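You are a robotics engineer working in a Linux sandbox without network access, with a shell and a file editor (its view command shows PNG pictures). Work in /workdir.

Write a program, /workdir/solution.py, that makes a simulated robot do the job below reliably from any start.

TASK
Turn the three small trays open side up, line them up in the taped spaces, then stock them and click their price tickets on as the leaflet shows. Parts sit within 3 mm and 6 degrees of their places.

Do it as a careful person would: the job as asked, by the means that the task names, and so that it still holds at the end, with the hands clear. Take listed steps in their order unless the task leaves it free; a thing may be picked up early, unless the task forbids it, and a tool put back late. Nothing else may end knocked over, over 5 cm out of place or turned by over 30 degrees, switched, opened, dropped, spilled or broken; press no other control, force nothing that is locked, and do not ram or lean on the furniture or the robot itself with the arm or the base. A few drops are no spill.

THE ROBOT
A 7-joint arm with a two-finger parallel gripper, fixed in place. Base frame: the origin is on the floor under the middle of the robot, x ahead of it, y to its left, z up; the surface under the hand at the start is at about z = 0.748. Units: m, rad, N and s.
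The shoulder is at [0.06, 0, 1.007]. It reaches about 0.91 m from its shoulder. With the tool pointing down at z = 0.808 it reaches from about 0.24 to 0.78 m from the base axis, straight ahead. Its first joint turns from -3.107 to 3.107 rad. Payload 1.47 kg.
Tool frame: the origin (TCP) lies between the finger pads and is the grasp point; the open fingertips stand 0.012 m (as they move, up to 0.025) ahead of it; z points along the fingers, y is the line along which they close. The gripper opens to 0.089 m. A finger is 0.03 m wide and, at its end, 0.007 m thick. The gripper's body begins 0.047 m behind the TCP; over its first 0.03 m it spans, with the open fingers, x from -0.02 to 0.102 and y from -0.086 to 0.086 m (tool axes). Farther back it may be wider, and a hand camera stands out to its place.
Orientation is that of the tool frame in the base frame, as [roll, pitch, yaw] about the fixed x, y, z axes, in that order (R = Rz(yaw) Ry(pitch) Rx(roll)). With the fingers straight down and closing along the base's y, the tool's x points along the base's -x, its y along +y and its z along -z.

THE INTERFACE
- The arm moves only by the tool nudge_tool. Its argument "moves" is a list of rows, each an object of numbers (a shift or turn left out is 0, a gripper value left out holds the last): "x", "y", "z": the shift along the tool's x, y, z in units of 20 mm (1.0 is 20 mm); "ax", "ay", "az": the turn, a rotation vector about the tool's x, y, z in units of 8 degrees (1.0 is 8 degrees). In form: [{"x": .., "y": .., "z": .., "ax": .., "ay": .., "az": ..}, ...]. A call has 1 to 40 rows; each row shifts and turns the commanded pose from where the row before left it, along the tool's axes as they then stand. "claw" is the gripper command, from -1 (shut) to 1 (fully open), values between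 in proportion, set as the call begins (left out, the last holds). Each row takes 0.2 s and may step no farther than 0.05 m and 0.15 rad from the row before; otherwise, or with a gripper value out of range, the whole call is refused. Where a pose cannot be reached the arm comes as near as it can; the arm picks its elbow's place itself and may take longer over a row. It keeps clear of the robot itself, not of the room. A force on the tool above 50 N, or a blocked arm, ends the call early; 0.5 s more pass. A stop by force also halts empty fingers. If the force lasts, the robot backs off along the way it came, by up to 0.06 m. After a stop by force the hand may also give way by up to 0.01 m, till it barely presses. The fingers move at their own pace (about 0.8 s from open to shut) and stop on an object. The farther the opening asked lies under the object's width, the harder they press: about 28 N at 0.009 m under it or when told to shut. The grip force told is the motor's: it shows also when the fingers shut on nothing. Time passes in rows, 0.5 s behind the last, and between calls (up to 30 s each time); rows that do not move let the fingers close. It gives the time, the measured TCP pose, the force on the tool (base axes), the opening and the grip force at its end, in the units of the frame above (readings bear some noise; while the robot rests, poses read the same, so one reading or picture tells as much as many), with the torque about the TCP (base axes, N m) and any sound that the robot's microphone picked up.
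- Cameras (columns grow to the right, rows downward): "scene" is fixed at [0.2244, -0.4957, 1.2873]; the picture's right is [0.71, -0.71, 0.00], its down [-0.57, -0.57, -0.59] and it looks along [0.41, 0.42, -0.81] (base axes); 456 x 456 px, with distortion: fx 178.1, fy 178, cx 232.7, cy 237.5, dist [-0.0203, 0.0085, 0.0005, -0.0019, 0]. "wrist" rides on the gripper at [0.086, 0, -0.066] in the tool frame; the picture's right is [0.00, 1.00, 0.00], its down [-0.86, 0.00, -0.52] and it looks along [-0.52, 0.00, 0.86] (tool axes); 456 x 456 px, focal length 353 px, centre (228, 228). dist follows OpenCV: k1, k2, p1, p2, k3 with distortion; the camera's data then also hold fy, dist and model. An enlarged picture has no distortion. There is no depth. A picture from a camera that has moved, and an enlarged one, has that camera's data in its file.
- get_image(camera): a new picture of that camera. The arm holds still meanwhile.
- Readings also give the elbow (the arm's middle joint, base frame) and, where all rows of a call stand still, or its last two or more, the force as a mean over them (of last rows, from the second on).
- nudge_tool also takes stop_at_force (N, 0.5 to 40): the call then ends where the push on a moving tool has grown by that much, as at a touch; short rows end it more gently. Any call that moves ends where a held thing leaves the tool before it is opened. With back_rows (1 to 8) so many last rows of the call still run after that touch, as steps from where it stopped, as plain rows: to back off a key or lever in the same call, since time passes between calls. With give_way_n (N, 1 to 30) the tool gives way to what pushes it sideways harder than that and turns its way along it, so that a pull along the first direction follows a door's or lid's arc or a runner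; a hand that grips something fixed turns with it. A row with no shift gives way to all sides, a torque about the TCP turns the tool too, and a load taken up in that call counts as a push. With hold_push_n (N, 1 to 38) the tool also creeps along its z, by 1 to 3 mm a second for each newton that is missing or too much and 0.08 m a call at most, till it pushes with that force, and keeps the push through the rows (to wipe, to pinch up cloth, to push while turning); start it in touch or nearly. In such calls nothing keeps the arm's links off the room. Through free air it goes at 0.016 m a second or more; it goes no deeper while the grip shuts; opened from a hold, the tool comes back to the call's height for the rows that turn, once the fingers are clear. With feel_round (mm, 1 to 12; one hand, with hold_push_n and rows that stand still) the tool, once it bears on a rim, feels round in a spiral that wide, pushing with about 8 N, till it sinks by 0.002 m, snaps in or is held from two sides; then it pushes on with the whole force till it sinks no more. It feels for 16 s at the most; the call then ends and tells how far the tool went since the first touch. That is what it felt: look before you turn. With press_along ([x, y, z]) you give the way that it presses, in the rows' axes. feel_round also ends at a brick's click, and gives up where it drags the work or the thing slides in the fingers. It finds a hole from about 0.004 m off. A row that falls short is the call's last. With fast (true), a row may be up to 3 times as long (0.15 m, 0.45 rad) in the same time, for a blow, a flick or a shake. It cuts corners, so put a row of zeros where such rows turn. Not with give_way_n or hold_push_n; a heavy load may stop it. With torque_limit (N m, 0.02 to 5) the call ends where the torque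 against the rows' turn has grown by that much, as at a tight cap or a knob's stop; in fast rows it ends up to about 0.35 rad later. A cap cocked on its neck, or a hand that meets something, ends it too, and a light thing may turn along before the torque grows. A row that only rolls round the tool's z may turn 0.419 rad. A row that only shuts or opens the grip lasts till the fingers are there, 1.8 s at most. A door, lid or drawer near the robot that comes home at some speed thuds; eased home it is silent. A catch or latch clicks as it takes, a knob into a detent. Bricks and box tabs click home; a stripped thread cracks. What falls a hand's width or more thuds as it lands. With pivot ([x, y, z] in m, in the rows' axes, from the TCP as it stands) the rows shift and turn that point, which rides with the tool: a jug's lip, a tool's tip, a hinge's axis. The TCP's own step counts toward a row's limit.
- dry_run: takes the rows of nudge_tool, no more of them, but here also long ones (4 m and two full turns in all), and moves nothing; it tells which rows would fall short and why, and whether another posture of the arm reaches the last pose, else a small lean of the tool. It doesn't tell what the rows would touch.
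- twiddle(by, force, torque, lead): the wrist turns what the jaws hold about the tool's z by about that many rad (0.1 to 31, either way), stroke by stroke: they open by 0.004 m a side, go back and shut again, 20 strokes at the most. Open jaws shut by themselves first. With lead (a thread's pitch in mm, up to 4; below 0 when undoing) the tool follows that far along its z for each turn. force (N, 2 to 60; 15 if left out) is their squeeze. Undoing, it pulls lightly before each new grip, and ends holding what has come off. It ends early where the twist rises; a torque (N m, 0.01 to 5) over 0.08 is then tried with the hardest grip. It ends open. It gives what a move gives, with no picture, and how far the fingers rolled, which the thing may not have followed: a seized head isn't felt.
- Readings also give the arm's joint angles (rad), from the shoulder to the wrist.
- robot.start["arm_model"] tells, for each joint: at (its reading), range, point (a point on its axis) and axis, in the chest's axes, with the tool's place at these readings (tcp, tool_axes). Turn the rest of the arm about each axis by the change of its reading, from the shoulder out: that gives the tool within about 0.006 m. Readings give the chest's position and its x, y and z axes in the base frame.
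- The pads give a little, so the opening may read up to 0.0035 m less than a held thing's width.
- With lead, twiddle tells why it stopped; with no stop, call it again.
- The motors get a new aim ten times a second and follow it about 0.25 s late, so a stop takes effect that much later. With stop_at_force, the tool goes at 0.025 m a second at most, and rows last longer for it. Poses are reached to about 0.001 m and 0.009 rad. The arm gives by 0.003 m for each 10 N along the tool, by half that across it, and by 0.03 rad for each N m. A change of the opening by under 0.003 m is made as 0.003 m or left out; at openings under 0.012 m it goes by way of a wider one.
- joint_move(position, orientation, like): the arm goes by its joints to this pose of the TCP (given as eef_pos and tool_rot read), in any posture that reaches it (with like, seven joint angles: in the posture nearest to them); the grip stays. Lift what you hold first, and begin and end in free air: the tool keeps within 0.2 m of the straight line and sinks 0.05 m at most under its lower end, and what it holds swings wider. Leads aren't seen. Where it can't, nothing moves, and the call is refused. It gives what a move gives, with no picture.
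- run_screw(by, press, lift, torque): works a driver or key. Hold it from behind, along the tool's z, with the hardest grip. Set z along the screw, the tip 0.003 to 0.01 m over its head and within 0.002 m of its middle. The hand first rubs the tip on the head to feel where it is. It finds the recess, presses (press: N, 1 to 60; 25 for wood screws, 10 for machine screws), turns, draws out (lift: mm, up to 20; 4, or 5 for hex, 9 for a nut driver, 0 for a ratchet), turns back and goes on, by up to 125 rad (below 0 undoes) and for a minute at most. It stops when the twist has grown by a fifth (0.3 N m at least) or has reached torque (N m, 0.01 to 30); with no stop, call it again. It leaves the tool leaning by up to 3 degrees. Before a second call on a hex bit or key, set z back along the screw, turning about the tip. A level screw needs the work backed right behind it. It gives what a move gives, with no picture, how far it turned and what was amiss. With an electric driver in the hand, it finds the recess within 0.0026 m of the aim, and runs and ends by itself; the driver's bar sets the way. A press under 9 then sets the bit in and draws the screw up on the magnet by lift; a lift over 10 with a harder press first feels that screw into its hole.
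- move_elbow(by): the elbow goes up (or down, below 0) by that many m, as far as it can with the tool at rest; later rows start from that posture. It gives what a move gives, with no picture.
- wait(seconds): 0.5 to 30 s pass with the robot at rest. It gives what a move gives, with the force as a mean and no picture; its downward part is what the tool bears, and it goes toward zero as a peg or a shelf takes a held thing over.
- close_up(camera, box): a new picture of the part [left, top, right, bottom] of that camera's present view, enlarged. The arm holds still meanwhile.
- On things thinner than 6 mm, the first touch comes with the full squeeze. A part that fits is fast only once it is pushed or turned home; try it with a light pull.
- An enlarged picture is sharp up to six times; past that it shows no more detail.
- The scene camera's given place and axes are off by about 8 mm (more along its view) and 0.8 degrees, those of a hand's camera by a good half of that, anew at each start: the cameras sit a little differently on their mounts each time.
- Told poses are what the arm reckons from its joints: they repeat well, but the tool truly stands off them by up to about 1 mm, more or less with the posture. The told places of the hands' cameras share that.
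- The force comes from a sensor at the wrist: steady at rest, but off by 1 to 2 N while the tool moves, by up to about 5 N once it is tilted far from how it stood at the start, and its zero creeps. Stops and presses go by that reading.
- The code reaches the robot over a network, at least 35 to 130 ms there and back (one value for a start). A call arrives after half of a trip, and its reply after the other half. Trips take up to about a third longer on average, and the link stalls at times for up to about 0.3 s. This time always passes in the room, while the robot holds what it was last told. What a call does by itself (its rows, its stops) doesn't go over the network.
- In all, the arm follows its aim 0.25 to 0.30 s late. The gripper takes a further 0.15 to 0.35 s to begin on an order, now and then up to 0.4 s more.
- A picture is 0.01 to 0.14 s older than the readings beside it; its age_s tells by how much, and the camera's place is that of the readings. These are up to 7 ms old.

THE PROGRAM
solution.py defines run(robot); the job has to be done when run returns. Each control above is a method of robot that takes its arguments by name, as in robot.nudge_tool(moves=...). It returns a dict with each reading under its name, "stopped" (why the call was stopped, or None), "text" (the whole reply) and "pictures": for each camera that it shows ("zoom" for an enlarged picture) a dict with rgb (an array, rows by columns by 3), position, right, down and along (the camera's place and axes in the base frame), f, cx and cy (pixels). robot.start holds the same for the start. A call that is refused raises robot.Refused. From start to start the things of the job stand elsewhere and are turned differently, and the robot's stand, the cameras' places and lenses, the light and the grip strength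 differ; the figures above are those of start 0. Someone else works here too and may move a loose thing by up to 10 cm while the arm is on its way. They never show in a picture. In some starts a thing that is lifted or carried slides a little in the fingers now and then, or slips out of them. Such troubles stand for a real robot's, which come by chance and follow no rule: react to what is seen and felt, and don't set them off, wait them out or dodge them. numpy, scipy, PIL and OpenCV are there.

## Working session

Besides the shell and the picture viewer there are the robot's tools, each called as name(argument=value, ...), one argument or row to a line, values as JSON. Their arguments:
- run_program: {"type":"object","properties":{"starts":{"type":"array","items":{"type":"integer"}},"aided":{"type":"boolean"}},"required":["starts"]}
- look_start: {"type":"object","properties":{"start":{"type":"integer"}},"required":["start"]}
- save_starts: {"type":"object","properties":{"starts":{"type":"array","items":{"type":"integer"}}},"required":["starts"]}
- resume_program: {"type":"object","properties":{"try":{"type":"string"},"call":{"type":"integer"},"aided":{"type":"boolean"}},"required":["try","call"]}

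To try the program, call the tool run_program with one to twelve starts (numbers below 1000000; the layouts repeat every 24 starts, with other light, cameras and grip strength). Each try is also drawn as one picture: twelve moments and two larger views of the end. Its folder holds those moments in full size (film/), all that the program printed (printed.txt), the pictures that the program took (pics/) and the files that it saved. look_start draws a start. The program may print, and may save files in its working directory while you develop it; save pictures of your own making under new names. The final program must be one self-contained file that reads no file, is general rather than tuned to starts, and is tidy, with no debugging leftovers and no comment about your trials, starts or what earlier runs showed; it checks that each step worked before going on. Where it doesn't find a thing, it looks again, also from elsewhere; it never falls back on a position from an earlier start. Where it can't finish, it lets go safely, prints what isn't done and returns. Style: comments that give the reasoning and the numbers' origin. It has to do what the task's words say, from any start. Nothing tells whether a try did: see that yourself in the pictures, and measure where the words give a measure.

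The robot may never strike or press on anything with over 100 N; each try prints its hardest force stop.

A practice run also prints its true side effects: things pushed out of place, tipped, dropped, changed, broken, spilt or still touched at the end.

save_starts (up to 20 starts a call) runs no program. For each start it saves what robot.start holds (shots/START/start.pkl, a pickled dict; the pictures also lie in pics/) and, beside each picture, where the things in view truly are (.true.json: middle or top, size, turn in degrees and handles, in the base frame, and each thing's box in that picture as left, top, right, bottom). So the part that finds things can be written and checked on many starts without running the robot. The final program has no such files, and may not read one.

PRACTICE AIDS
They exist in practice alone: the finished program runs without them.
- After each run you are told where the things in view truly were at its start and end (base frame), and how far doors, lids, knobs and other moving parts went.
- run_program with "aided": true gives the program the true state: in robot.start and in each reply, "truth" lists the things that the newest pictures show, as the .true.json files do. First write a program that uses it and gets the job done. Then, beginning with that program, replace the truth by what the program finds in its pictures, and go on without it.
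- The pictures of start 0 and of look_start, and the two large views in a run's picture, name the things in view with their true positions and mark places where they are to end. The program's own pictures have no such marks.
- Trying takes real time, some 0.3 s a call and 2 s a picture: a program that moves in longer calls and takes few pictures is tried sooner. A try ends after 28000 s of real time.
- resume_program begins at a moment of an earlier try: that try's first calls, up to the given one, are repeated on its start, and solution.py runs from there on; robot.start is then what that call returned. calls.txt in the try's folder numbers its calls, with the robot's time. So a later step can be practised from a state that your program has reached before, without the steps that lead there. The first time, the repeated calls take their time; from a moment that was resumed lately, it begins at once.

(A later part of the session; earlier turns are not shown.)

```bash
cd /workdir; sed -n 236,645p src/b_vision.py
```

```text
# How far from its expected place an outline is sought, round by round.
ROUGH, FINE = (0.008, 0.005, 0.003, 0.0015, 0.001), (0.003, 0.0015, 0.001)


def edges_of(thing, view, reach, others):
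    """Looks for the thing's outline within `reach` of where it is expected. From afar the edge of
    its colour counts; from near, the steepest step in the picture, which blur doesn't shift.
    Gives the points found, their pixel places and normals, and how many were visible, of all."""
    at, along, outward = thing.outline(view)
    if not len(at):
        return at, np.zeros((0, 2)), np.zeros((0, 2)), 0, 0
    span = max(reach / view.pixel(thing.place), 1.5) + 3
    if thing.kind == "tray":
        values, places, normal = view.across(view.rgb.min(2), at, along, outward, span)
        strength = -slope(values) / 6
    elif reach > 0.002:
        values, places, normal = view.across(view.masks[thing.colour], at, along, outward, span)
        strength = -slope(values) / 0.07
        strength[:, :-8] *= 1 - values[:, 8:]
    else:
        values, places, normal = view.across(view.rgb, at, along, outward, span)
        strength = np.linalg.norm(slope(values), axis=2) / 5
    strength, places = strength[:, 12:-12], places[:, 12:-12]
    visible = np.isfinite(strength).all(1) & ~others.hides(view.eye, at + 0.002 * Z)
    strength = np.nan_to_num(strength)
    best = (strength * (1 - 0.3 * np.linspace(-1, 1, strength.shape[1]) ** 2)).argmax(1)
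    rows = np.arange(len(at))
    found = visible & (strength[rows, best] > 1) & (best > 0) & (best < strength.shape[1] - 1)
    return at[found], places[rows, best][found], normal[found], visible.sum(), len(at)


def refine(thing, views, others=Solid(), reaches=ROUGH, level=True):
    """Fits a thing's frame to its outline; if `level`, it keeps its height and its lean. In a
    blurred picture the whole outline may lie up to 0.8 px in or out, so that is fitted too. The
    thing's quality becomes the share of the visible outline that lies on an edge."""
    free = [0, 1, 5, 6] if level else list(range(7))

    def motion(x):
        step = np.zeros(7)
        step[free] = x
        return shifted(about(thing.place, step[3:6] / 0.04), step[:3])

    def misses(x):      # in pixels; a weak pull holds what the edges leave free
        T, swell = motion(x), 0.8 * np.tanh(x[-1] / 0.0005)
        return np.concatenate([view.off_line(apply(T, at), uv, normal) + swell
                               for view, at, uv, normal, _, _ in seen] + [x / 0.01])

    for reach in reaches:
        seen = [(view, *edges_of(thing, view, reach, others)) for view in views]
        if sum(len(s[1]) for s in seen) < 12:
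            return replace(thing, quality=0.0)
        scale = max(0.4, reach / views[0].pixel(thing.place) / 4)
        fit = least_squares(misses, np.zeros(len(free)), loss="cauchy", f_scale=scale,
                            x_scale=1e-3, ftol=1e-4)
        thing = replace(thing, frame=motion(fit.x) @ thing.frame)
    # Told poses are true to about a millimetre, so each of several views may shift by that much;
    # but not for a tray, whose lean would go unnoticed then.
    sway = 0.0012 if len(views) > 1 and thing.kind != "tray" else 0
    pixel, (_, _, _, normals, visible, whole) = views[0].pixel(thing.place), zip(*seen)
    shifts = np.array(list(product(np.linspace(-sway, sway, 5) / pixel, repeat=2)))
    by_view = np.split(fit.fun, np.cumsum([len(normal) for normal in normals]))
    on_edge = sum((np.abs(miss - shifts @ normal.T) < max(1.0, 0.0007 / pixel)).sum(1).max()
                  for miss, normal in zip(by_view, normals))
    return replace(thing, quality=float(on_edge / max(sum(visible), 0.5 * max(whole))))


def match(thing, view, evidence, reach, hollow=False):
    """Tries the thing at every yaw, within `reach` of its place. The score is the evidence inside
    its outline (if hollow, just inside) less that in a 5 mm band around it. Gives the best
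    (score, thing) of each half turn."""
    radius, step = (0.16, 3) if thing.kind == "tray" else (0.075, 10)
    rise = {"tray": 0.045, "carton": 0.03, "ticket": 0.01}[thing.kind] * Z     # of its outline
    pixel, middle = view.pixel(thing.place + rise), view.project(thing.place + rise)
    shrink = max(1, round(0.002 / pixel))
    band = disc(max(2, 0.005 / pixel / shrink))
    half, slack = (int(length / pixel / shrink) + 2 for length in (radius, reach))
    origin, size = np.round(middle - (half + slack) * shrink), 2 * (half + slack)
    # What is out of sight counts as 0.4: a little against the thing, inside and in the band.
    known = np.float32((evidence - 0.4) * view.clear)
    window = cv2.resize(cv2.warpAffine(known, np.c_[np.eye(2), -origin], (size * shrink,) * 2),
                        (size, size), interpolation=cv2.INTER_AREA)
    best = {}
    for degrees in range(0, 360 if thing.state == "lying" else 180, step):
        parts = replace(thing, frame=flat(*thing.place, degrees * DEG)).parts()
        inside = view.draw(parts, (2 * half,) * 2, origin + slack * shrink, shrink)
        around = cv2.dilate(inside, band) - inside
        if hollow:
            inside -= cv2.erode(inside, band)
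        kernel = np.float32(inside / max(inside.sum(), 1) - around / max(around.sum(), 1))
        _, top, _, at = cv2.minMaxLoc(cv2.matchTemplate(window, kernel, cv2.TM_CCORR))
        place = view.on_level(middle + (np.array(at) - slack) * shrink, (thing.place + rise)[2])
        best[degrees] = (top, replace(thing, frame=flat(*(place - rise), degrees * DEG)))
    first = max(best, key=lambda d: best[d][0])
    return [best[d] for d in (first, (first + 180) % 360) if d in best]


def cover(thing, view, others):
    """Of the thing's outline, filled: the share that the picture can show, and the share of that
    which has the thing's colour."""
    inside = view.draw(thing.parts())
    whole = cv2.contourArea(cv2.convexHull(np.float32(view.project(np.vstack(thing.parts())))))
    at = thing.outline(view)[0]
    visible = inside * view.clear
    if not len(at) or visible.sum() < 20:
        return 0.0, 0.0
    share = min(1, visible.sum() / (0.9 * whole)) - others.hides(view.eye, at + 0.002 * Z).mean()
    return share, (view.patches[thing.colour] * visible).sum() / visible.sum()


def identify(colour, place, reach, view, evidence, others):
    """The carton or ticket that best explains a patch of colour, or None."""
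    trials = [trial for kind, state in (("carton", "up"), ("ticket", "lying"), ("ticket", "up"))
              for trial in match(Thing(kind, colour, state, pose(place)), view, evidence, reach)]
    top = max(score for score, _ in trials)
    if top < 0.4:
        return None
    fits = [(score, refine(thing, [view], others)) for score, thing in trials
            if score > top - 0.2 or thing.kind == "carton"]
    thing = max(fits, key=lambda fit: fit[0] + 2 * fit[1].quality)[1]
    return thing if thing.quality > 0.55 else None


def explains(thing, patch, view, others):
    """Whether a thing lies on the patch, in good view and not inside another. Where the picture
    cuts the patch off, a ticket isn't believed: the end of a carton may pass for one."""
    cut = (patch > cv2.erode(view.clear, disc(3), borderValue=0)).any()
    return ((view.draw(thing.parts()) & patch).any() and cover(thing, view, others)[0] > 0.7
            and thing.solid.spacing(others) > -0.006 and not (cut and thing.kind == "ticket"))


def sight_lines(view, points, colour, known, others):
    """Lines of sight through points: after how many times the point's distance each meets
    something, and whether it shows the colour (1) or not (-1). One that ends on a `known` thing
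    of that colour tells nothing (0)."""
    values = np.nan_to_num(2 * view.at(view.patches[colour], points[None])[0] - 1)
    beyond = 2 * points - view.eye
    ends = others.entry(view.eye, beyond).min(0, initial=1)
    return 2 * ends, values * (known.entry(view.eye, beyond) > ends + 0.01).all(0)


def thickest(views, place, reach, *sought):
    """The middle of the largest lump within `reach` of a place, and up to 0.11 over the bench,
    that several views show in the colour. Each view that shows another there counts twice."""
    across, up = np.arange(-reach, reach + 0.001, 0.007), np.arange(-0.01, 0.11, 0.007)
    grid = lattice(place[0] + across, place[1] + across, PLATE_TOP + up)
    points, votes = grid.reshape(-1, 3), -1
    for view in views:
        ends, values = sight_lines(view, points, *sought)
        votes += (ends > 1) * np.minimum(values, 2 * values)
    lumps = gaussian_filter(np.maximum(votes, 0).reshape(grid.shape[:3]), 2, mode="constant")
    return points[lumps.argmax()]


def fan(view, point, *sought):
    """Lines of sight 5 mm apart round a point: their start, their ends and what they show."""
    steps = np.arange(-15, 16) * 0.005
    grid = lattice(steps, steps, 0).reshape(-1, 3)
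    points = point + grid[np.linalg.norm(grid, axis=1) < 0.078] @ view.frame[:3, :3].T
    lengths, values = sight_lines(view, points, *sought)
    ends = view.eye + lengths[:, None] * (points - view.eye)
    return view.eye, ends[values != 0], values[values != 0]


def tumble(thing, lines, others, rng):
    """Seeks a thing in any pose near its place: random poses are scored by the lines of sight
    that they cross, and the best are varied in ever smaller steps. Gives (score, thing) pairs,
    best first; the score is 1 if all of the colour is explained and nothing is inside `others`."""
    probes = np.vstack(Solid(thing.shape.frames, 0.7 * thing.shape.halves).corners()) - thing.middle
    coloured = max(sum(values[values > 0].sum() for _, _, values in lines), 1)

    def scores(frames):
        boxes, total = thing.shape.moved(frames @ pose(-thing.middle)), 0
        for eye, ends, values in lines:
            crossed = (boxes.entry(eye, ends) < 1).reshape(len(frames), -1, len(ends)).any(1)
            total += crossed @ values
        points = probes @ frames[:, :3, :3].transpose(0, 2, 1) + frames[:, None, :3, 3]
        inside = others.encloses(points.reshape(-1, 3), 0.002).reshape(len(frames), -1)
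        return total / coloured - inside.mean(1)

    def varied(frames, shift, angle):
        frames = frames.copy()
        frames[:, :3, 3] += rng.normal(size=(len(frames), 3)) * shift
        turns = Rotation.from_rotvec(rng.normal(size=(len(frames), 3)) * angle)
        frames[:, :3, :3] = turns.as_matrix() @ frames[:, :3, :3]
        return frames

    frames = varied(np.tile(pose(thing.place), (2400, 1, 1)), 0.013, 3)
    frames = frames[np.concatenate([scores(part) for part in np.split(frames, 8)]).argsort()[-16:]]
    for size in np.geomspace(1, 0.15, 12):
        trials = varied(np.repeat(frames, 24, 0), 0.005 * size, 0.2 * size)
        trials[::24] = frames
        frames = trials[24 * np.arange(16) + scores(trials).reshape(16, 24).argmax(1)]
    found = [(score, replace(thing, state="askew", frame=frame @ pose(-thing.middle)))
             for score, frame in zip(scores(frames), frames)]
    return sorted(found, key=lambda pair: -pair[0])


def quarter_turns(carton, views, others):
    """By how many quarter turns about its length a carton's frame has to be rolled so that z
    points to its top. The barcode on each end is at the bottom, on green cartons at the right."""
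    steps = np.linspace(-0.015, 0.015, 15)
    grid, down = lattice(0, steps, steps).reshape(-1, 3), np.zeros(3)
    for view, end in product(views, (X, -X)):
        face = apply(carton.body, carton.middle + end * CARTON[carton.colour][0] / 2 + grid)
        toward = unit(view.eye - face.mean(0)) @ carton.body[:3, :3] @ end
        plain = view.at(view.masks[carton.colour], face[None])[0]
        plain[others.hides(view.eye, face + 0.01 * (view.eye - face))] = np.nan
        if toward > 0.25 and np.isfinite(plain).mean() > 0.7:
            barcode = mean_of((np.nanmean(plain) - plain)[:, None] * grid)
            down += toward * (np.cross(barcode, end) if carton.colour == "green" else barcode)
    LOG('barcode', carton.colour, down * 1e3)
    if np.linalg.norm(down) < 0.0003:       # no end was seen: the top is taken to be uppermost
        down = -carton.body[2, :3]
    return round(np.arctan2(down[1], -down[2]) / (np.pi / 2))


def print_side(carton, view):
    """Near 1 if the print on a carton's top reads along x, near -1 if against it. Where the
    lettering ends lies a blank strip; the same strip at the other end is full of letters."""
    def busy(end):      # the strip's place is given in parts of the carton's size
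        strip = lattice(end * np.linspace(0.14, 0.22, 8), np.linspace(-0.37, 0.37, 30), 1)
        red = view.at(view.rgb[..., 0], apply(carton.frame, strip * CARTON[carton.colour]))
        return np.abs(np.diff(red)).mean()

    behind, ahead = busy(-1), busy(1)
    return np.nan_to_num((behind - ahead) / (behind + ahead + 1))


def label_side(ticket, view):
    """Above zero if a standing ticket's label faces along x. The back is all of the ticket's
    colour, the labelled side only to a third."""
    toward = unit(view.eye - ticket.place) @ ticket.frame[:3, 0]
    face = lattice(np.sign(toward) * CARD / 2, np.linspace(-0.025, 0.025, 21),
                   np.linspace(0.018, 0.042, 9))
    coloured = view.at(view.masks[ticket.colour], apply(ticket.frame, face))
    return toward * (0.65 - mean_of(coloured.ravel())) * (abs(toward) > 0.2)


def oriented(thing, views):
    """The thing with its frame half turned if its print or its label says so."""
    side, doubt = (print_side, 0.3) if thing.kind == "carton" else (label_side, 0)
    if thing.state == "up" and sum(side(thing, view) for view in views) < -doubt:
        return replace(thing, frame=thing.frame @ spun(Z * np.pi))
    return thing


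def find_tray(views, place, reach):
    """The tray within `reach` of a place on the plate, either way up, or None. An upturned one
    shows as a pale patch. An upright one is shaded and may be stocked, but its outline is still
    lighter inside than outside. A right fit has a quality of about 0.9, a wrong one of 0.5."""
    fits = []
    for view in views:
        light = view.rgb.min(2)
        contrast = 0.4 + 0.5 * np.tanh((light - cv2.blur(light, (15, 15))) / 10)
        for state, evidence in (("down", view.masks["pale"]), ("down", contrast), ("up", contrast)):
            tray = Thing("tray", "", state, pose(place))
            for within in (reach, 0.015):       # the second time with the right perspective
                tray = match(tray, view, evidence, within, hollow=evidence is contrast)[0][1]
            fits.append(refine(tray, views))
    best = max(fits, key=lambda tray: tray.quality)
    other = refine(replace(best, state="up" if best.state == "down" else "down"), views)
    best = max(best, other, key=lambda tray: tray.quality)
    if len(views) > 2 and best.quality < 0.8:       # it may lean on something
        fits = [refine(tray, views, reaches=(0.012, *ROUGH), level=False)
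                for tray in fits + [other]]
        best = max(best, *fits, key=lambda tray: tray.quality)
    return best if best.quality > 0.72 else None


# ------------------------------------------------------------ the plate and the camera's mount

# Edges of an open finger that the hand camera sees, in the tool frame, as measured with it:
# the pad's end, the finger's end and its back. Each has a start, an end and an outward direction.
FINGER_EDGES = (((0.011, 0.0446, 0.0113), (-0.011, 0.0446, 0.0113), -Y),
                ((0.0142, 0.0475, 0.0117), (0.0142, 0.0510, 0.0117), Z),
                ((0.0142, 0.0526, 0.009), (0.0142, 0.0526, 0.002), Y))


def white_balance(pictures):
    """The gains that make the bright, nearly grey pixels (trays and leaflet) grey."""
    pixels = np.vstack([picture["rgb"].reshape(-1, 3) for picture in pictures]).astype(float)
    white = (pixels.min(1) > 140) & (pixels.max(1) < 240) & (np.ptp(pixels, axis=1) < 45)
    cast = np.median(pixels[white], axis=0) if white.sum() > 500 else np.ones(3)
    return cast[1] / cast


def find_plate(views):
    """The plate's frame to within a centimetre, and a score. The pictures are laid on a 4 mm grid
    and searched for the plate's outline (not brown inside, brown outside) and the tape's lines."""
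    cell = 0.004
    grid = lattice(np.arange(0.1, 0.8, cell), np.arange(-0.9, 0.9, cell), PLATE_TOP)
    brown, yellow = (np.float32(mean_of([view.at(view.masks[name] - 0.5, grid) for view in views]))
                     for name in ("bench", "yellow"))
    yellow -= cv2.blur(yellow, (7, 7))
    dx, dy = np.meshgrid(np.arange(-60, 61) * cell, np.arange(-130, 131) * cell, indexing="ij")
    best = (-np.inf, None)
    for yaw in np.arange(-15, 16) * DEG:
        u, v = np.cos(yaw) * dx + np.sin(yaw) * dy, np.cos(yaw) * dy - np.sin(yaw) * dx
        out = np.maximum(np.abs(u - PLATE_MIDDLE) - PLATE_HALF[0], np.abs(v) - PLATE_HALF[1])
        border = np.sign(out) * (np.abs(out) < 0.02)
        v = v - np.clip(np.round(v / SPACE_PITCH), -1, 1) * SPACE_PITCH
        lines = np.abs(np.maximum(np.abs(u) - TAPE_HALF[0], np.abs(v) - TAPE_HALF[1])) < 0.003
        score = 2 * sum(cv2.filter2D(image, -1, np.float32(kernel / np.abs(kernel).sum()),
                                     borderType=cv2.BORDER_CONSTANT)
                        for image, kernel in ((brown, border), (yellow, 1.0 * lines)))
        at = np.unravel_index(score.argmax(), score.shape)
        if score[at] > best[0]:
            best = (score[at], flat(*grid[at], yaw))
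    return best


def tape_points():
    """Points on the tape's middle lines, the lines' directions, and whether two lines run there,
    10 mm apart, between two spaces."""
    points = [((side * TAPE_HALF[0], k * SPACE_PITCH + y, 0.0), Y, False)
              for k in SPACES.values() for side in (-1, 1) for y in np.arange(-0.104, 0.105, 0.008)]
    points += [((x, side * y, 0.0), X, double) for side in (-1, 1)
               for y, double in ((SPACE_PITCH + TAPE_HALF[1], False), (SPACE_PITCH / 2, True))
               for x in np.arange(-0.076, 0.077, 0.004)]
    return [np.array(column) for column in zip(*points)]


def finger_edges(views, tool):
    """The open fingertips' edges in the first view, taken at that tool pose: points, their pixel
    places and normals. In the mean of all views the fingers are sharp and all else is grey."""
    mean, found = np.mean([view.rgb for view in views], axis=(0, 3)), []
    for (start, end, outward), side in product(FINGER_EDGES, ((1, 1, 1), (1, -1, 1))):
        at = apply(tool, np.linspace(start, end, 5) * side)
        uv = views[0].project(at)
        normal = unit(uv[-1] - uv[0])[::-1] * (1, -1)
        outside = views[0].project(apply(tool, (start + 1e-3 * outward) * side))
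        normal *= np.sign((outside - uv[0]) @ normal)
        places = uv[:, None] + np.arange(-60, 61)[:, None] / 4 * normal
        best = np.nan_to_num(slope(sample(mean, places)))[:, 12:-12].argmax(1) + 12
        found.append((at, places[np.arange(5), best], np.tile(normal, (5, 1))))
    return [np.vstack(column) for column in zip(*found)]


def tape_lines(view, plate, reach):
    """Looks for the tape within `reach` of where it is expected. Gives the points found (in the
    plate's frame), their pixel places and the lines' normals in the picture."""
    points, along, double = tape_points()
    steps = np.arange(-reach - 0.010, reach + 0.010, 0.00025)
    uv = view.project(apply(plate, points[:, None] + steps[:, None] * np.cross(along, Z)[:, None]))
    profile = sample(view.rgb[..., :2].min(2) - view.rgb[..., 2], uv)
    # A line shows as a rise in yellow 2.5 mm (10 steps) before its middle and a fall as far behind.
    change = gaussian_filter1d(np.nan_to_num(profile), 3, axis=1, order=1)
    flanks = np.array([np.roll(change, 10, 1), -np.roll(change, -10, 1)])
    flanks = np.vstack([np.where(double[:, None], np.roll(flanks, k, 2), flanks)
                        for k in (-20, 20)])[..., 40:-40]
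    best, rows = flanks.sum(0).argmax(1), np.arange(len(points))
    good = (np.isfinite(profile).all(1) & (flanks[:, rows, best].min(0) > 1.2)
            & (best > 0) & (best < flanks.shape[2] - 1))
    way = view.project(apply(plate, points + 1e-3 * along)) - view.project(apply(plate, points))
    return points[good], uv[rows, best + 40][good], (unit(way)[:, ::-1] * (1, -1))[good]


def calibrate(views, plate, tool):
    """Fits the plate's frame and the camera's mount, which is off by up to 10 mm and a degree, to
    the tape as seen from all sides and, once that is close, to the fingertips as well (`tool` is
    the first view's). Gives both and the median miss in pixels."""
    def placed(x):
        for view in views:
            view.remount(x[:6])
        return flat(*x[6:])

    def misses(x):      # the mount is held lightly to its told accuracy
        plate = placed(x)
        on_tape = [view.off_line(apply(plate, at), *line) for view, at, *line in tape]
        on_tips = [] if rough else views[0].off_line(*tips)
        return np.concatenate([*on_tape, on_tips, x[:3] / 0.013, x[3:6] / 0.03])

    x = np.r_[np.zeros(6), plate[:3, 3], yaw_of(plate)]
    for reach in (0.015, 0.008, 0.004, 0.003, 0.003):
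        plate, rough = placed(x), reach > 0.005
        tape = [(view, *tape_lines(view, plate, reach)) for view in views]
        count = sum(len(at) for _, at, _, _ in tape)
        if count < 150:
            return plate, x[:6], np.inf
        if not rough:       # thirty points against thousands: they count twenty times
            tips = [np.tile(column, (20, 1)) for column in finger_edges(views, tool)]
        fit = least_squares(misses, x, loss="soft_l1" if rough else "cauchy",
                            f_scale=1.0 if rough else 0.4, x_scale=0.01)
        x = fit.x
    return placed(x), x[:6], np.median(np.abs(fit.fun[:count]))


def find_leaflet(views, plate):
    """The leaflet's frame (the middle of its lower edge, on the bench), or None. It is where
    pale meets brown along the lower edge and up the first 5 cm of both sides."""
    up = np.array([np.sin(LEAFLET_LEAN), 0, np.cos(LEAFLET_LEAN)])
    lower = np.linspace(-1, 1, 21)[:, None] * (LEAFLET_HALF - 0.01) * Y
    sides = [np.linspace(0.01, 0.05, 5)[:, None] * up + side * LEAFLET_HALF * Y for side in (-1, 1)]
    inside = np.vstack([lower + 0.006 * up, sides[0] + 0.005 * Y, sides[1] - 0.005 * Y])
    outside = np.vstack([lower - 0.005 * X, sides[0] - 0.005 * Y, sides[1] + 0.005 * Y])
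    best = np.array([0.30, 0.0, 0.0])
    coarse, fine = ((0.008, 0.010, 3 * DEG), (14, 22, 5)), ((0.002, 0.002, DEG), (4, 10, 3))
    for steps, counts in (coarse, fine):
        trials = best + np.array(list(product(*[np.arange(-n, n + 1) for n in counts]))) * steps
        frames = plate @ np.array([flat(x, y, -PLATE_THICK, yaw) for x, y, yaw in trials])
        scores = 0
        for points, name in ((inside, "pale"), (outside, "bench")):
            places = points @ frames[:, :3, :3].transpose(0, 2, 1) + frames[:, None, :3, 3]
            values = mean_of([view.at(view.masks[name], places) for view in views])
            scores = scores + values.mean(1) / 2
        best = trials[scores.argmax()]
    return frames[scores.argmax()] if scores.max() > 0.6 else None
```

```bash
cd /workdir; grep -n "INJECT\|MOVE\|DRAG\|PRINT\|examined" runs/065_start56/log.txt | sed -n 25,90p | cut -c1-220
```

```text
160:[606 t897 cpu47] MOVE carton green up -> up cost 7.97 grip 4.0 tilt 0.0 0.0 open 50.0 55.0 rooms 1.79 2.18 from [  0.2 176.    3. ] to [  0.  179.8   3. ]
172:[641 t950 cpu49] MOVE carton yellow up -> up cost 0.22 grip 0.0 tilt 0.0 0.0 open 64.0 64.0 rooms 0.11 0.11 from [ 206.8 -200.5  -16. ] to [ 0.2 -0.3  3. ]
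179:[673 t996 cpu52] MOVE carton yellow up -> up cost 6.76 grip 0.0 tilt 0.0 0.0 open 43.6 48.0 rooms 2.21 2.05 from [ 195.2 -124.4  -16. ] to [ 0.3 61.7  3. ]
186:[699 t1036 cpu53] MOVE carton yellow up -> up cost 7.53 grip 4.0 tilt 0.0 0.0 open 53.0 53.0 rooms 1.55 1.98 from [ 0.7 62.4  3. ] to [ 0.1 57.8  3. ]
192:[720 t1070 cpu54] MOVE carton yellow up -> up cost 2.27 grip 0.0 tilt 0.0 0.0 open 64.0 43.6 rooms 0.1 2.17 from [200.8 -65.2 -16. ] to [  0.1 -58.3   3. ]
202:[751 t1117 cpu56] MOVE carton blue up -> up cost 0.32 grip 0.0 tilt 0.0 0.0 open 64.0 64.0 rooms 0.14 0.18 from [185.9 259.5 -16. ] to [   0.3 -238.1    3. ]
206:[761 t1134 cpu56] PRINT Trying to stock the blue cartons: stopped in row 5: the held thing left the tool; the commanded pose is now the measured one.
210:[778 t1156 cpu56] examined blue carton up 0.99 [187.6 262.  -16. ] z [0. 0. 1.] x [ 1. -0.  0.]
213:[786 t1167 cpu57] MOVE carton blue up -> up cost 0.59 grip 0.17 tilt 0.0 0.0 open 64.0 64.0 rooms 0.14 0.18 from [187.7 262.3 -16. ] to [   0.3 -237.9    3. ]
217:[799 t1187 cpu57] INJECT blue carton [143.1 135.2 124.3]
218:[800 t1188 cpu57] PRINT Trying to stock the blue cartons: injected drop.
223:[839 t1242 cpu60] examined blue carton askew 0.99 [145.6 131.7  -6.7] z [0.2 0.  1. ] x [ 1.  -0.2 -0.2]
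226:[858 t1266 cpu64] MOVE carton blue askew -> up cost 0.84 grip 0.37 tilt 11.27 0.0 open 64.0 64.0 rooms 0.14 0.15 from [145.6 131.7  -6.7] to [170. 120. -16.]
233:[898 t1327 cpu65] examined blue carton up 1.0 [170.1 121.1 -16. ] z [0. 0. 1.] x [-1.  0.  0.]
236:[905 t1336 cpu66] MOVE carton blue up -> up cost 0.4 grip 0.0 tilt 0.0 0.0 open 64.0 64.0 rooms 0.21 0.19 from [170.3 121.4 -16. ] to [   0.3 -238.     3. ]
243:[938 t1385 cpu67] MOVE carton blue up -> up cost 3.36 grip 0.0 tilt 0.0 0.0 open 53.0 43.6 rooms 0.68 2.68 from [186.1 344.3 -16. ] to [   0.1 -180.     3. ]
250:[975 t1438 cpu68] MOVE carton blue up -> up cost 3.55 grip 1.0 tilt 24.0 24.0 open 64.0 43.6 rooms 0.05 2.5 from [196.7 443.9 -16. ] to [   0.2 -296.     3. ]
257:[1012 t1489 cpu69] MOVE carton blue up -> up cost 4.93 grip 0.0 tilt 0.0 0.0 open 43.6 43.6 rooms 2.8 2.12 from [  -0.5 -294.4    3. ] to [   0.4 -296.     3. ]
263:[1029 t1514 cpu71] MOVE carton blue up -> up cost 7.84 grip 4.0 tilt 0.0 0.0 open 53.0 53.0 rooms 1.88 1.96 from [   0.7 -236.2    3. ] to [   0.2 -238.     3. ]
271:[1059 t1555 cpu72] examined green ticket lying 1.0 [ 328.3 -243.   -16. ] z [-0.5 -0.8 -0.2] x [ 0.1  0.2 -1. ]
272:[1059 t1555 cpu73] MOVE ticket green lying -> up cost 2.79 grip 0.12 tilt 52.0 35.31 open 88.7 88.7 rooms 0.35 0.18 from [ 328.3 -243.   -16. ] to [ 205. -200.  -16.]
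278:[1099 t1615 cpu74] examined green ticket up 1.0 [ 205.1 -199.7  -16. ] z [0. 0. 1.] x [-0.5  0.9  0. ]
279:[1099 t1615 cpu74] MOVE ticket green up -> up cost 2.17 grip 0.0 tilt 0.0 0.0 open 28.0 28.0 rooms 1.06 1.11 from [ 205.1 -199.7  -16. ] to [-125.  238.    0.]
299:[1154 t1682 cpu75] examined green ticket up 0.92 [-125.   238.1    0. ] z [0. 0. 1.] x [-1. -0.  0.]
302:[1168 t1698 cpu75] examined yellow ticket lying 0.95 [ 195.8 -489.8  -16. ] z [-0.2 -1.  -0.2] x [ 0.   0.2 -1. ]
303:[1168 t1698 cpu76] MOVE ticket yellow lying -> lying cost 0.89 grip 0.0 tilt 0.0 0.0 open 88.7 88.7 rooms 0.16 0.05 from [ 195.8 -489.8  -16. ] to [ 170. -440.  -16.]
309:[1200 t1743 cpu77] examined yellow ticket lying 1.0 [ 169.3 -440.1  -16. ] z [-0.5 -0.9 -0.2] x [ 0.1  0.2 -1. ]
310:[1200 t1743 cpu78] MOVE ticket yellow lying -> up cost 2.45 grip 0.62 tilt 60.0 34.31 open 83.0 88.7 rooms 0.43 0.17 from [ 169.3 -440.1  -16. ] to [ 170. -400.  -16.]
316:[1236 t1796 cpu79] examined yellow ticket up 1.0 [ 169.8 -399.4  -16. ] z [0. 0. 1.] x [-0.9 -0.5  0. ]
317:[1236 t1796 cpu79] MOVE ticket yellow up -> up cost 2.93 grip 0.0 tilt 0.0 0.0 open 28.0 28.0 rooms 1.06 1.87 from [ 169.8 -399.4  -16. ] to [-125.    0.    0.]
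321:[1255 t1821 cpu79] INJECT yellow ticket [ -27.  -133.2  113.8]
322:[1256 t1822 cpu79] PRINT Trying to click the yellow ticket on: injected drop.
325:[1273 t1844 cpu80] examined yellow ticket lying 0.96 [ -92.9 -131.     0. ] z [ 0.6 -0.8 -0.2] x [-0.1  0.2 -1. ]
327:[1285 t1858 cpu80] examined yellow ticket lying 0.97 [ -93.1 -131.     0. ] z [ 0.6 -0.8 -0.2] x [-0.1  0.2 -1. ]
328:[1285 t1858 cpu82] MOVE carton blue up -> up cost 4.04 grip 0.01 tilt 0.0 0.0 open 43.6 64.0 rooms 3.0 0.2 from [   0.6 -178.9    3. ] to [ 170. -160.  -16.]
334:[1321 t1908 cpu83] examined yellow ticket lying 0.98 [ -92.9 -131.     0. ] z [ 0.6 -0.8 -0.2] x [-0.1  0.2 -1. ]
335:[1321 t1908 cpu85] MOVE carton yellow up -> up cost 3.16 grip 0.0 tilt 0.0 0.0 open 43.6 64.0 rooms 2.33 0.09 from [  0.7 -57.3   3. ] to [170.  80. -16.]
341:[1359 t1965 cpu86] examined yellow ticket lying 0.96 [ -92.8 -131.     0. ] z [ 0.6 -0.8 -0.2] x [-0.1  0.2 -1. ]
342:[1359 t1965 cpu87] MOVE carton blue up -> up cost 3.52 grip 0.0 tilt 0.0 0.0 open 43.6 64.0 rooms 2.33 0.08 from [   0.1 -236.2    3. ] to [ 170. -400.  -16.]
348:[1395 t2017 cpu88] examined yellow ticket lying 0.98 [ -92.9 -130.9    0. ] z [ 0.6 -0.8 -0.2] x [-0.1  0.2 -1. ]
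349:[1395 t2017 cpu89] MOVE carton yellow up -> up cost 3.81 grip 0.0 tilt 0.0 0.0 open 43.6 64.0 rooms 2.68 0.09 from [0.8 0.9 3. ] to [205. -40. -16.]
355:[1434 t2076 cpu90] examined yellow ticket lying 0.96 [ -92.8 -131.1    0. ] z [ 0.6 -0.8 -0.2] x [-0.1  0.2 -1. ]
356:[1434 t2076 cpu90] MOVE carton blue up -> up cost 1.82 grip 0.0 tilt 0.0 0.0 open 53.0 64.0 rooms 0.13 0.08 from [   0.2 -294.3    3. ] to [  10. -510.  -16.]
362:[1470 t2127 cpu91] examined yellow ticket lying 0.97 [ -93.2 -130.9    0. ] z [ 0.6 -0.8 -0.2] x [-0.1  0.2 -1. ]
363:[1470 t2127 cpu92] MOVE carton yellow up -> up cost 1.33 grip 0.0 tilt 0.0 0.0 open 53.0 64.0 rooms 0.23 0.09 from [ 0.4 58.4  3. ] to [170. 200. -16.]
369:[1508 t2184 cpu93] examined yellow ticket lying 0.99 [ -92.8 -130.9    0. ] z [ 0.6 -0.8 -0.2] x [-0.1  0.2 -1. ]
370:[1508 t2184 cpu93] PRINT Trying to click the yellow ticket on: there is no room for the hand.
373:[1526 t2208 cpu94] examined yellow ticket lying 0.98 [ -93.  -130.8    0. ] z [ 0.6 -0.8 -0.2] x [-0.1  0.2 -1. ]
374:[1526 t2208 cpu94] PRINT Trying to click the yellow ticket on: there is no room for the hand.
377:[1549 t2244 cpu95] examined yellow ticket lying 0.97 [ -93.  -130.9    0. ] z [ 0.6 -0.8 -0.2] x [-0.1  0.2 -1. ]
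378:[1549 t2244 cpu95] PRINT Trying to click the yellow ticket on: there is no room for the hand.
381:[1571 t2278 cpu96] examined yellow ticket lying 0.98 [ -93.1 -131.1    0. ] z [ 0.6 -0.8 -0.2] x [-0.1  0.2 -1. ]
382:[1571 t2278 cpu96] PRINT Trying to click the yellow ticket on: there is no room for the hand.
385:[1594 t2314 cpu97] examined yellow ticket lying 0.96 [ -92.8 -130.8    0. ] z [ 0.6 -0.8 -0.2] x [-0.1  0.2 -1. ]
386:[1594 t2314 cpu97] PRINT Trying to click the yellow ticket on: there is no room for the hand.
389:[1617 t2349 cpu98] examined yellow ticket lying 0.97 [ -92.8 -131.2    0. ] z [ 0.6 -0.8 -0.2] x [-0.1  0.2 -1. ]
390:[1617 t2349 cpu98] PRINT Trying to click the yellow ticket on: there is no room for the hand.
393:[1635 t2374 cpu99] examined yellow ticket lying 0.98 [ -92.9 -130.9    0. ] z [ 0.6 -0.8 -0.2] x [-0.1  0.2 -1. ]
394:[1635 t2374 cpu99] PRINT Trying to click the yellow ticket on: there is no room for the hand.
397:[1657 t2407 cpu100] examined yellow ticket lying 0.97 [ -93.  -130.9    0. ] z [ 0.6 -0.8 -0.2] x [-0.1  0.2 -1. ]
398:[1657 t2407 cpu101] PRINT Trying to click the yellow ticket on: there is no room for the hand.
401:[1674 t2429 cpu101] examined yellow ticket lying 0.98 [ -92.7 -130.9    0. ] z [ 0.6 -0.8 -0.2] x [-0.1  0.2 -1. ]
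402:[1674 t2429 cpu101] PRINT Trying to click the yellow ticket on: there is no room for the hand.
405:[1688 t2445 cpu102] examined yellow ticket lying 0.97 [ -92.7 -131.     0. ] z [ 0.6 -0.8 -0.2] x [-0.1  0.2 -1. ]
406:[1688 t2445 cpu102] PRINT Trying to click the yellow ticket on: there is no room for the hand.
407:[1690 t2450 cpu102] PRINT Not done: click the yellow ticket on; click the blue ticket on; check the green cartons and their tray; check the yellow cartons and their tray; check the blue cartons and their tray.
```

View /workdir/runs/065_start56/n1679.jpg

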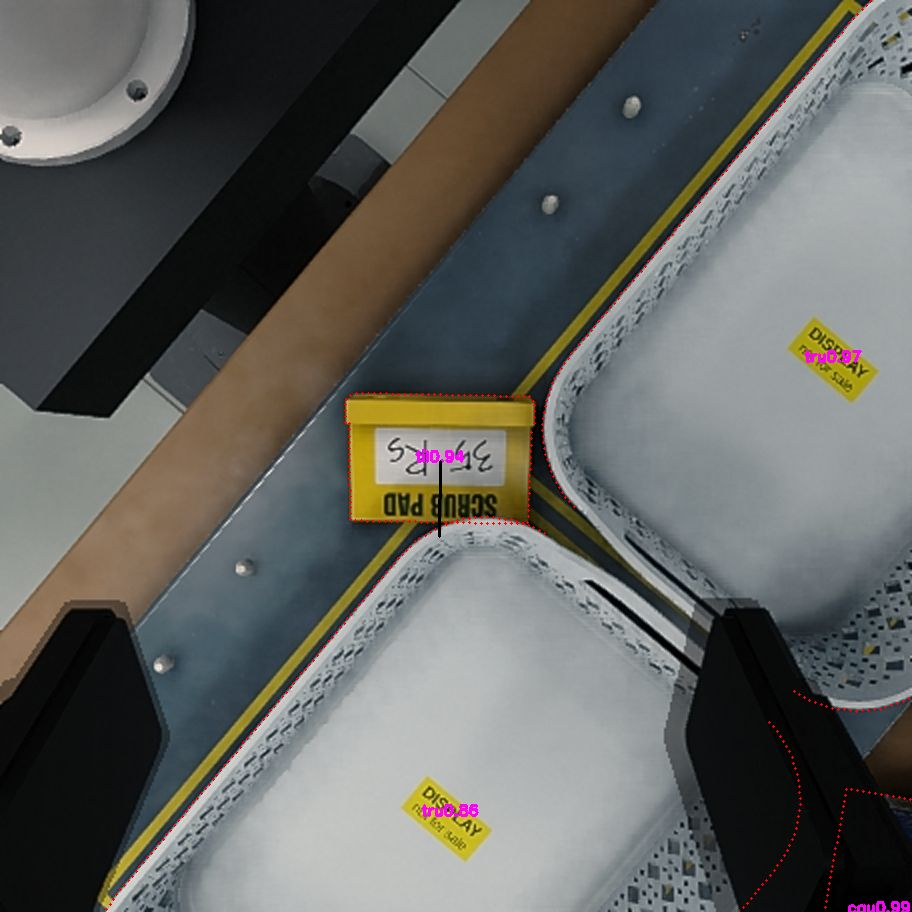

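```bash
cd /workdir; cat tmp/k11.py; sed -n 1,181p src/c_arm.py
```

```text
exec(open('dev/lib.py').read())
def carry(scene,move,finish=None):
    scene.renew(move.thing,move.goal.thing); scene.arm.posture=move.put.postures[0]; scene.arm.tool=move.put.path[0]
    OUT.append(f'{move.thing.kind[0]}{move.thing.state[0]}>{move.goal.thing.state[0]}{move.cost:.0f}')
def press_and_slide(*a): OUT.append('drag')
Scene.travel=lambda s,T,q,load=None: None
Scene.look=lambda *a: None
Arm.grip=lambda *a: None
rng=np.random.default_rng(int(sys.argv[1]))
for f in sorted(glob.glob('runs/054_start*/kbluen.pkl'))[int(sys.argv[1])::2]:
    for name in ['wallend','wallend','wall','between']:
        sc=runscene(f); old=sc.all('ticket','green'); sc.things=[t for t in sc.things if t not in old]
        col=rng.choice(list(SPACES))
        fr={'wall':flat(rng.choice([-1,1])*0.058,rng.uniform(-.04,.04),TRAY_FLOOR),'wallend':flat(0,rng.choice([-1,1])*0.089,TRAY_FLOOR,np.pi/2),'between':flat(0,rng.choice([-1,1])*0.029,TRAY_FLOOR,np.pi/2)}[name]
        t=Thing('ticket','green','up',sc.space(col)@fr)
        sc.things.append(t); t0=time.time(); OUT=[]
        for _ in range(8):
            t=sc.all('ticket','green')[0]
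            if not sc.tray_at(t.place): break
            try: stand_ticket(sc,t)
            except Trouble as e: OUT.append('FAIL'); break
        print(f[9:16],name,col,' '.join(OUT),round(time.time()-t0,1),flush=True)
# ----------------------------------------------------------------------------------- the arm

class Kinematics:
    """The arm's joints, from the model that the robot tells. A posture is seven joint angles."""
    # Elbow up and wrist unrolled, as the arm stands over the bench; the others vary the wrist.
    SEEDS = np.array([(0, 0.1, 0, 1.6, q5, q6, q7) for q7 in (-2.4, -0.8, 0.8, 2.4)
                      for q5, q6 in ((0, 1.4), (-1.1, 1.0), (1.1, 1.0), (0, -0.4))])

    def __init__(self, start):
        model, self.shoulder = start["arm_model"], np.array(start["chest position"])
        self.zero = np.array(model["at"])
        self.low, self.high = np.array(model["range"], float).T
        self.low[4], self.high[4] = -2.0, 2.0       # a wrist that flips swings the hand wide
        self.points, self.axes = model["point"] + self.shoulder, unit(np.array(model["axis"]))
        self.tool = pose(model["tcp"] + self.shoulder, np.array(model["tool_axes"]).T)
        self.shoulder = self.points[0]
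        self.cross = np.cross(np.eye(3), self.axes[:, None])

    def forward(self, postures):
        """For each posture: the tool's pose, and a point on each joint's axis and its direction."""
        angles = (np.atleast_2d(postures) - self.zero).T[..., None, None]
        steps = np.tile(np.eye(4), angles.shape[:2] + (1, 1))
        steps[..., :3, :3] += (np.sin(angles) * self.cross[:, None]
                               + (1 - np.cos(angles)) * (self.cross @ self.cross)[:, None])
        pivots = self.points[:, None, :, None]
        steps[..., :3, 3:] = pivots - steps[..., :3, :3] @ pivots
        for i in range(1, 7):
            steps[i] = steps[i - 1] @ steps[i]
        points = steps[..., :3, :3] @ pivots + steps[..., :3, 3:]
        axes = steps[..., :3, :3] @ self.axes[:, None, :, None]
        return steps[6] @ self.tool, points[..., 0].swapaxes(0, 1), axes[..., 0].swapaxes(0, 1)

    def in_reach(self, T):
        """The wrist lies 0.247 behind the TCP and 0.076 to any side. Upper arm and forearm add up
        to 0.649, of which 12 mm are kept back: near full stretch the arm moves badly."""
        x, y, z = apply(inverse(T), self.shoulder)
        return np.hypot(np.hypot(x, y) - 0.076, z + 0.247) < 0.637

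    def solve(self, poses, postures):
        """Damped Newton steps from the given postures. Gives postures and which of them arrived."""
        q = np.array(np.atleast_2d(postures), float)
        for _ in range(30):
            tool, points, axes = self.forward(q)
            spin = np.cross(tool[:, :3, :3], poses[..., :3, :3], axis=-2).sum(-1) / 2
            miss = np.c_[poses[..., :3, 3] - tool[:, :3, 3], 0.3 * spin]
            arrived = np.linalg.norm(miss, axis=1) < 3e-4
            arrived &= np.abs(tool - poses).max((1, 2)) < 0.01      # a half turn has no spin either
            if arrived.all():
                break
            J = np.concatenate([np.cross(axes, tool[:, None, :3, 3] - points), 0.3 * axes], 2)
            damped = J.swapaxes(1, 2) @ J + 3e-4 * np.eye(6)
            step = (J @ np.linalg.solve(damped, miss[..., None]))[..., 0]
            step /= np.maximum(1, 2 * np.abs(step).max(1, keepdims=True))
            q = np.clip(q + step, self.low + 0.04, self.high - 0.04)
        return q, arrived

    def strain(self, q, near):
        """Low for a posture far from the limits, with the elbow up, the wrist little rolled, and
        not far from `near`."""
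        room = np.minimum(q - self.low, self.high - q)
        return (4 * (np.maximum(0, 0.5 - room) ** 2).sum() + 0.3 * q[2] ** 2 + 0.1 * q[4] ** 2
                + 0.04 * np.abs(q - near).sum())

    def postures(self, T, near):
        """The postures that reach a pose, best first."""
        if not self.in_reach(T):
            return []
        seeds = self.SEEDS.copy()
        wrist = apply(T, (0, 0, -0.247)) - self.shoulder
        seeds[:, 0] = np.arctan2(wrist[1], wrist[0])
        q, arrived = self.solve(T, seeds)
        kept = []
        for posture in sorted(q[arrived], key=lambda posture: self.strain(posture, near)):
            if all(np.abs(posture - other).max() > 1.0 for other in kept):
                kept.append(posture)
        return kept

    def follow(self, posture, poses):
        """The postures along a path that starts near `posture`; None where it can't be followed."""
        path = [posture]
        for T in poses:
            q, arrived = self.solve(T, path[-1])
            if not (self.in_reach(T) and arrived[0]) or np.abs(q[0] - path[-1]).max() > 0.6:
                return None
            path.append(q[0])
        return np.array(path[1:])

    def links(self, postures):
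        """Cubes along the arm from the elbow to the last joint. Its links are under 0.1 thick,
        and 0.14 along the sixth joint's axis."""
        _, points, axes = self.forward(postures)
        forearm = np.linspace(points[:, 3], 0.15 * points[:, 3] + 0.85 * points[:, 5], 5)
        wrist = [points[:, 5] + side * axes[:, 5] for side in (0.02, -0.02)]
        places = np.array([*forearm, *wrist, points[:, 6]])
        frames = np.tile(np.eye(4), (places.size // 3, 1, 1))
        frames[:, :3, 3] = places.reshape(-1, 3)
        return Solid(frames, np.full((len(frames), 3), 0.05))


class Arm:
    """The robot's controls. `aim` is the commanded pose, from which rows count; `tool` is the
    measured one."""

    def __init__(self, robot):
        self.robot, self.model = robot, Kinematics(robot.start)
        self.read(robot.start)
        self.aim, self.opening = self.tool, OPEN

    def read(self, reply):
        axes = Rotation.from_euler("xyz", reply["tool_rot"]).as_matrix()
        self.tool = pose(reply["eef_pos"], axes)
        self.posture, self.gap = np.array(reply["joint angles"]), reply["finger_gap"]
        self.force, self.heard = np.array(reply["wrist_force"]), reply.get("heard")
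        self.holding = reply["finger_force"] > 5 and self.gap > 0.001
        self.short = "out of reach" in reply["text"]
        return reply["stopped"]

    def call(self, control, **arguments):
        try:
            return self.read(control(**arguments))
        except self.robot.Refused as refusal:
            raise Trouble(f"the robot refused a move: {refusal}") from None

    def rows(self, stops, step, angle):
        """Rows (in units of 20 mm and 8 degrees) along straight lines through the stops, each at
        most `step` long and turning by at most `angle`."""
        rows = []
        for start, stop in zip([self.aim, *stops], stops):
            spin = twist(start, stop)
            count = 1 + int(max(apart(start, stop) / step, np.linalg.norm(spin) / angle))
            for T in between(start, stop, count + 1)[:-1]:
                shift = (stop - start)[:3, 3] @ T[:3, :3] / 0.02
                values = np.r_[shift, spin / (8 * DEG)] / count
                rows.append(dict(zip(("x", "y", "z", "ax", "ay", "az"), values.tolist())))
        return rows

    def slide(self, *stops, step=0.03, pressing=False, **options):
        """Moves in straight lines, by `step` every 0.2 s. Gives whether a touch that was asked for
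        ended the move. While `pressing`, the tool is expected to stay behind its aim."""
        rows = self.rows(stops, step, min(8 * step, 0.13))
        for first in range(0, len(rows), 40):
            stopped = self.call(self.robot.nudge_tool, moves=rows[first:first + 40], **options)
            if stopped or self.short:
                break
        self.aim = self.tool if stopped or self.short else stops[-1]
        if stopped and "stop_at_force" in options:
            return True
        allowed = 0.004 if self.short else np.inf if pressing else 0.008
        if stopped or apart(self.tool, stops[-1]) > allowed:
            raise Trouble(stopped or "the tool hasn't got where it was sent")
        return False

    def swing(self, T, posture):
        """Moves by the joints, through free air. If the robot finds no way, the tool is led along
        the path that it would take with the joints moving evenly."""
        angles = Rotation.from_matrix(T[:3, :3]).as_euler("xyz")
        try:
            stopped = self.call(self.robot.joint_move, position=T[:3, 3].tolist(),
                                orientation=angles.tolist(), like=posture.tolist())
        except Trouble:
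            LOG('REFUSED', self.posture, posture)
            self.slide(*self.model.forward(np.linspace(self.posture, posture, 9)[1:-1])[0], T)
            return
        self.aim = self.tool if stopped else T
        if stopped:
            raise Trouble(stopped)

    def claw(self, opening):
        self.opening = round(opening, 4)
        return float(np.clip(2 * opening / 0.089 - 1, -1, 1))

    def grip(self, opening):
        if round(opening, 4) != self.opening:
            self.call(self.robot.nudge_tool, moves=[{}], claw=self.claw(opening))

    def picture(self):
        """The hand sways by half a pixel for half a second after a move."""
        self.call(self.robot.wait, seconds=0.5)
        return self.robot.get_image(camera="wrist")["pictures"]["wrist"]
```

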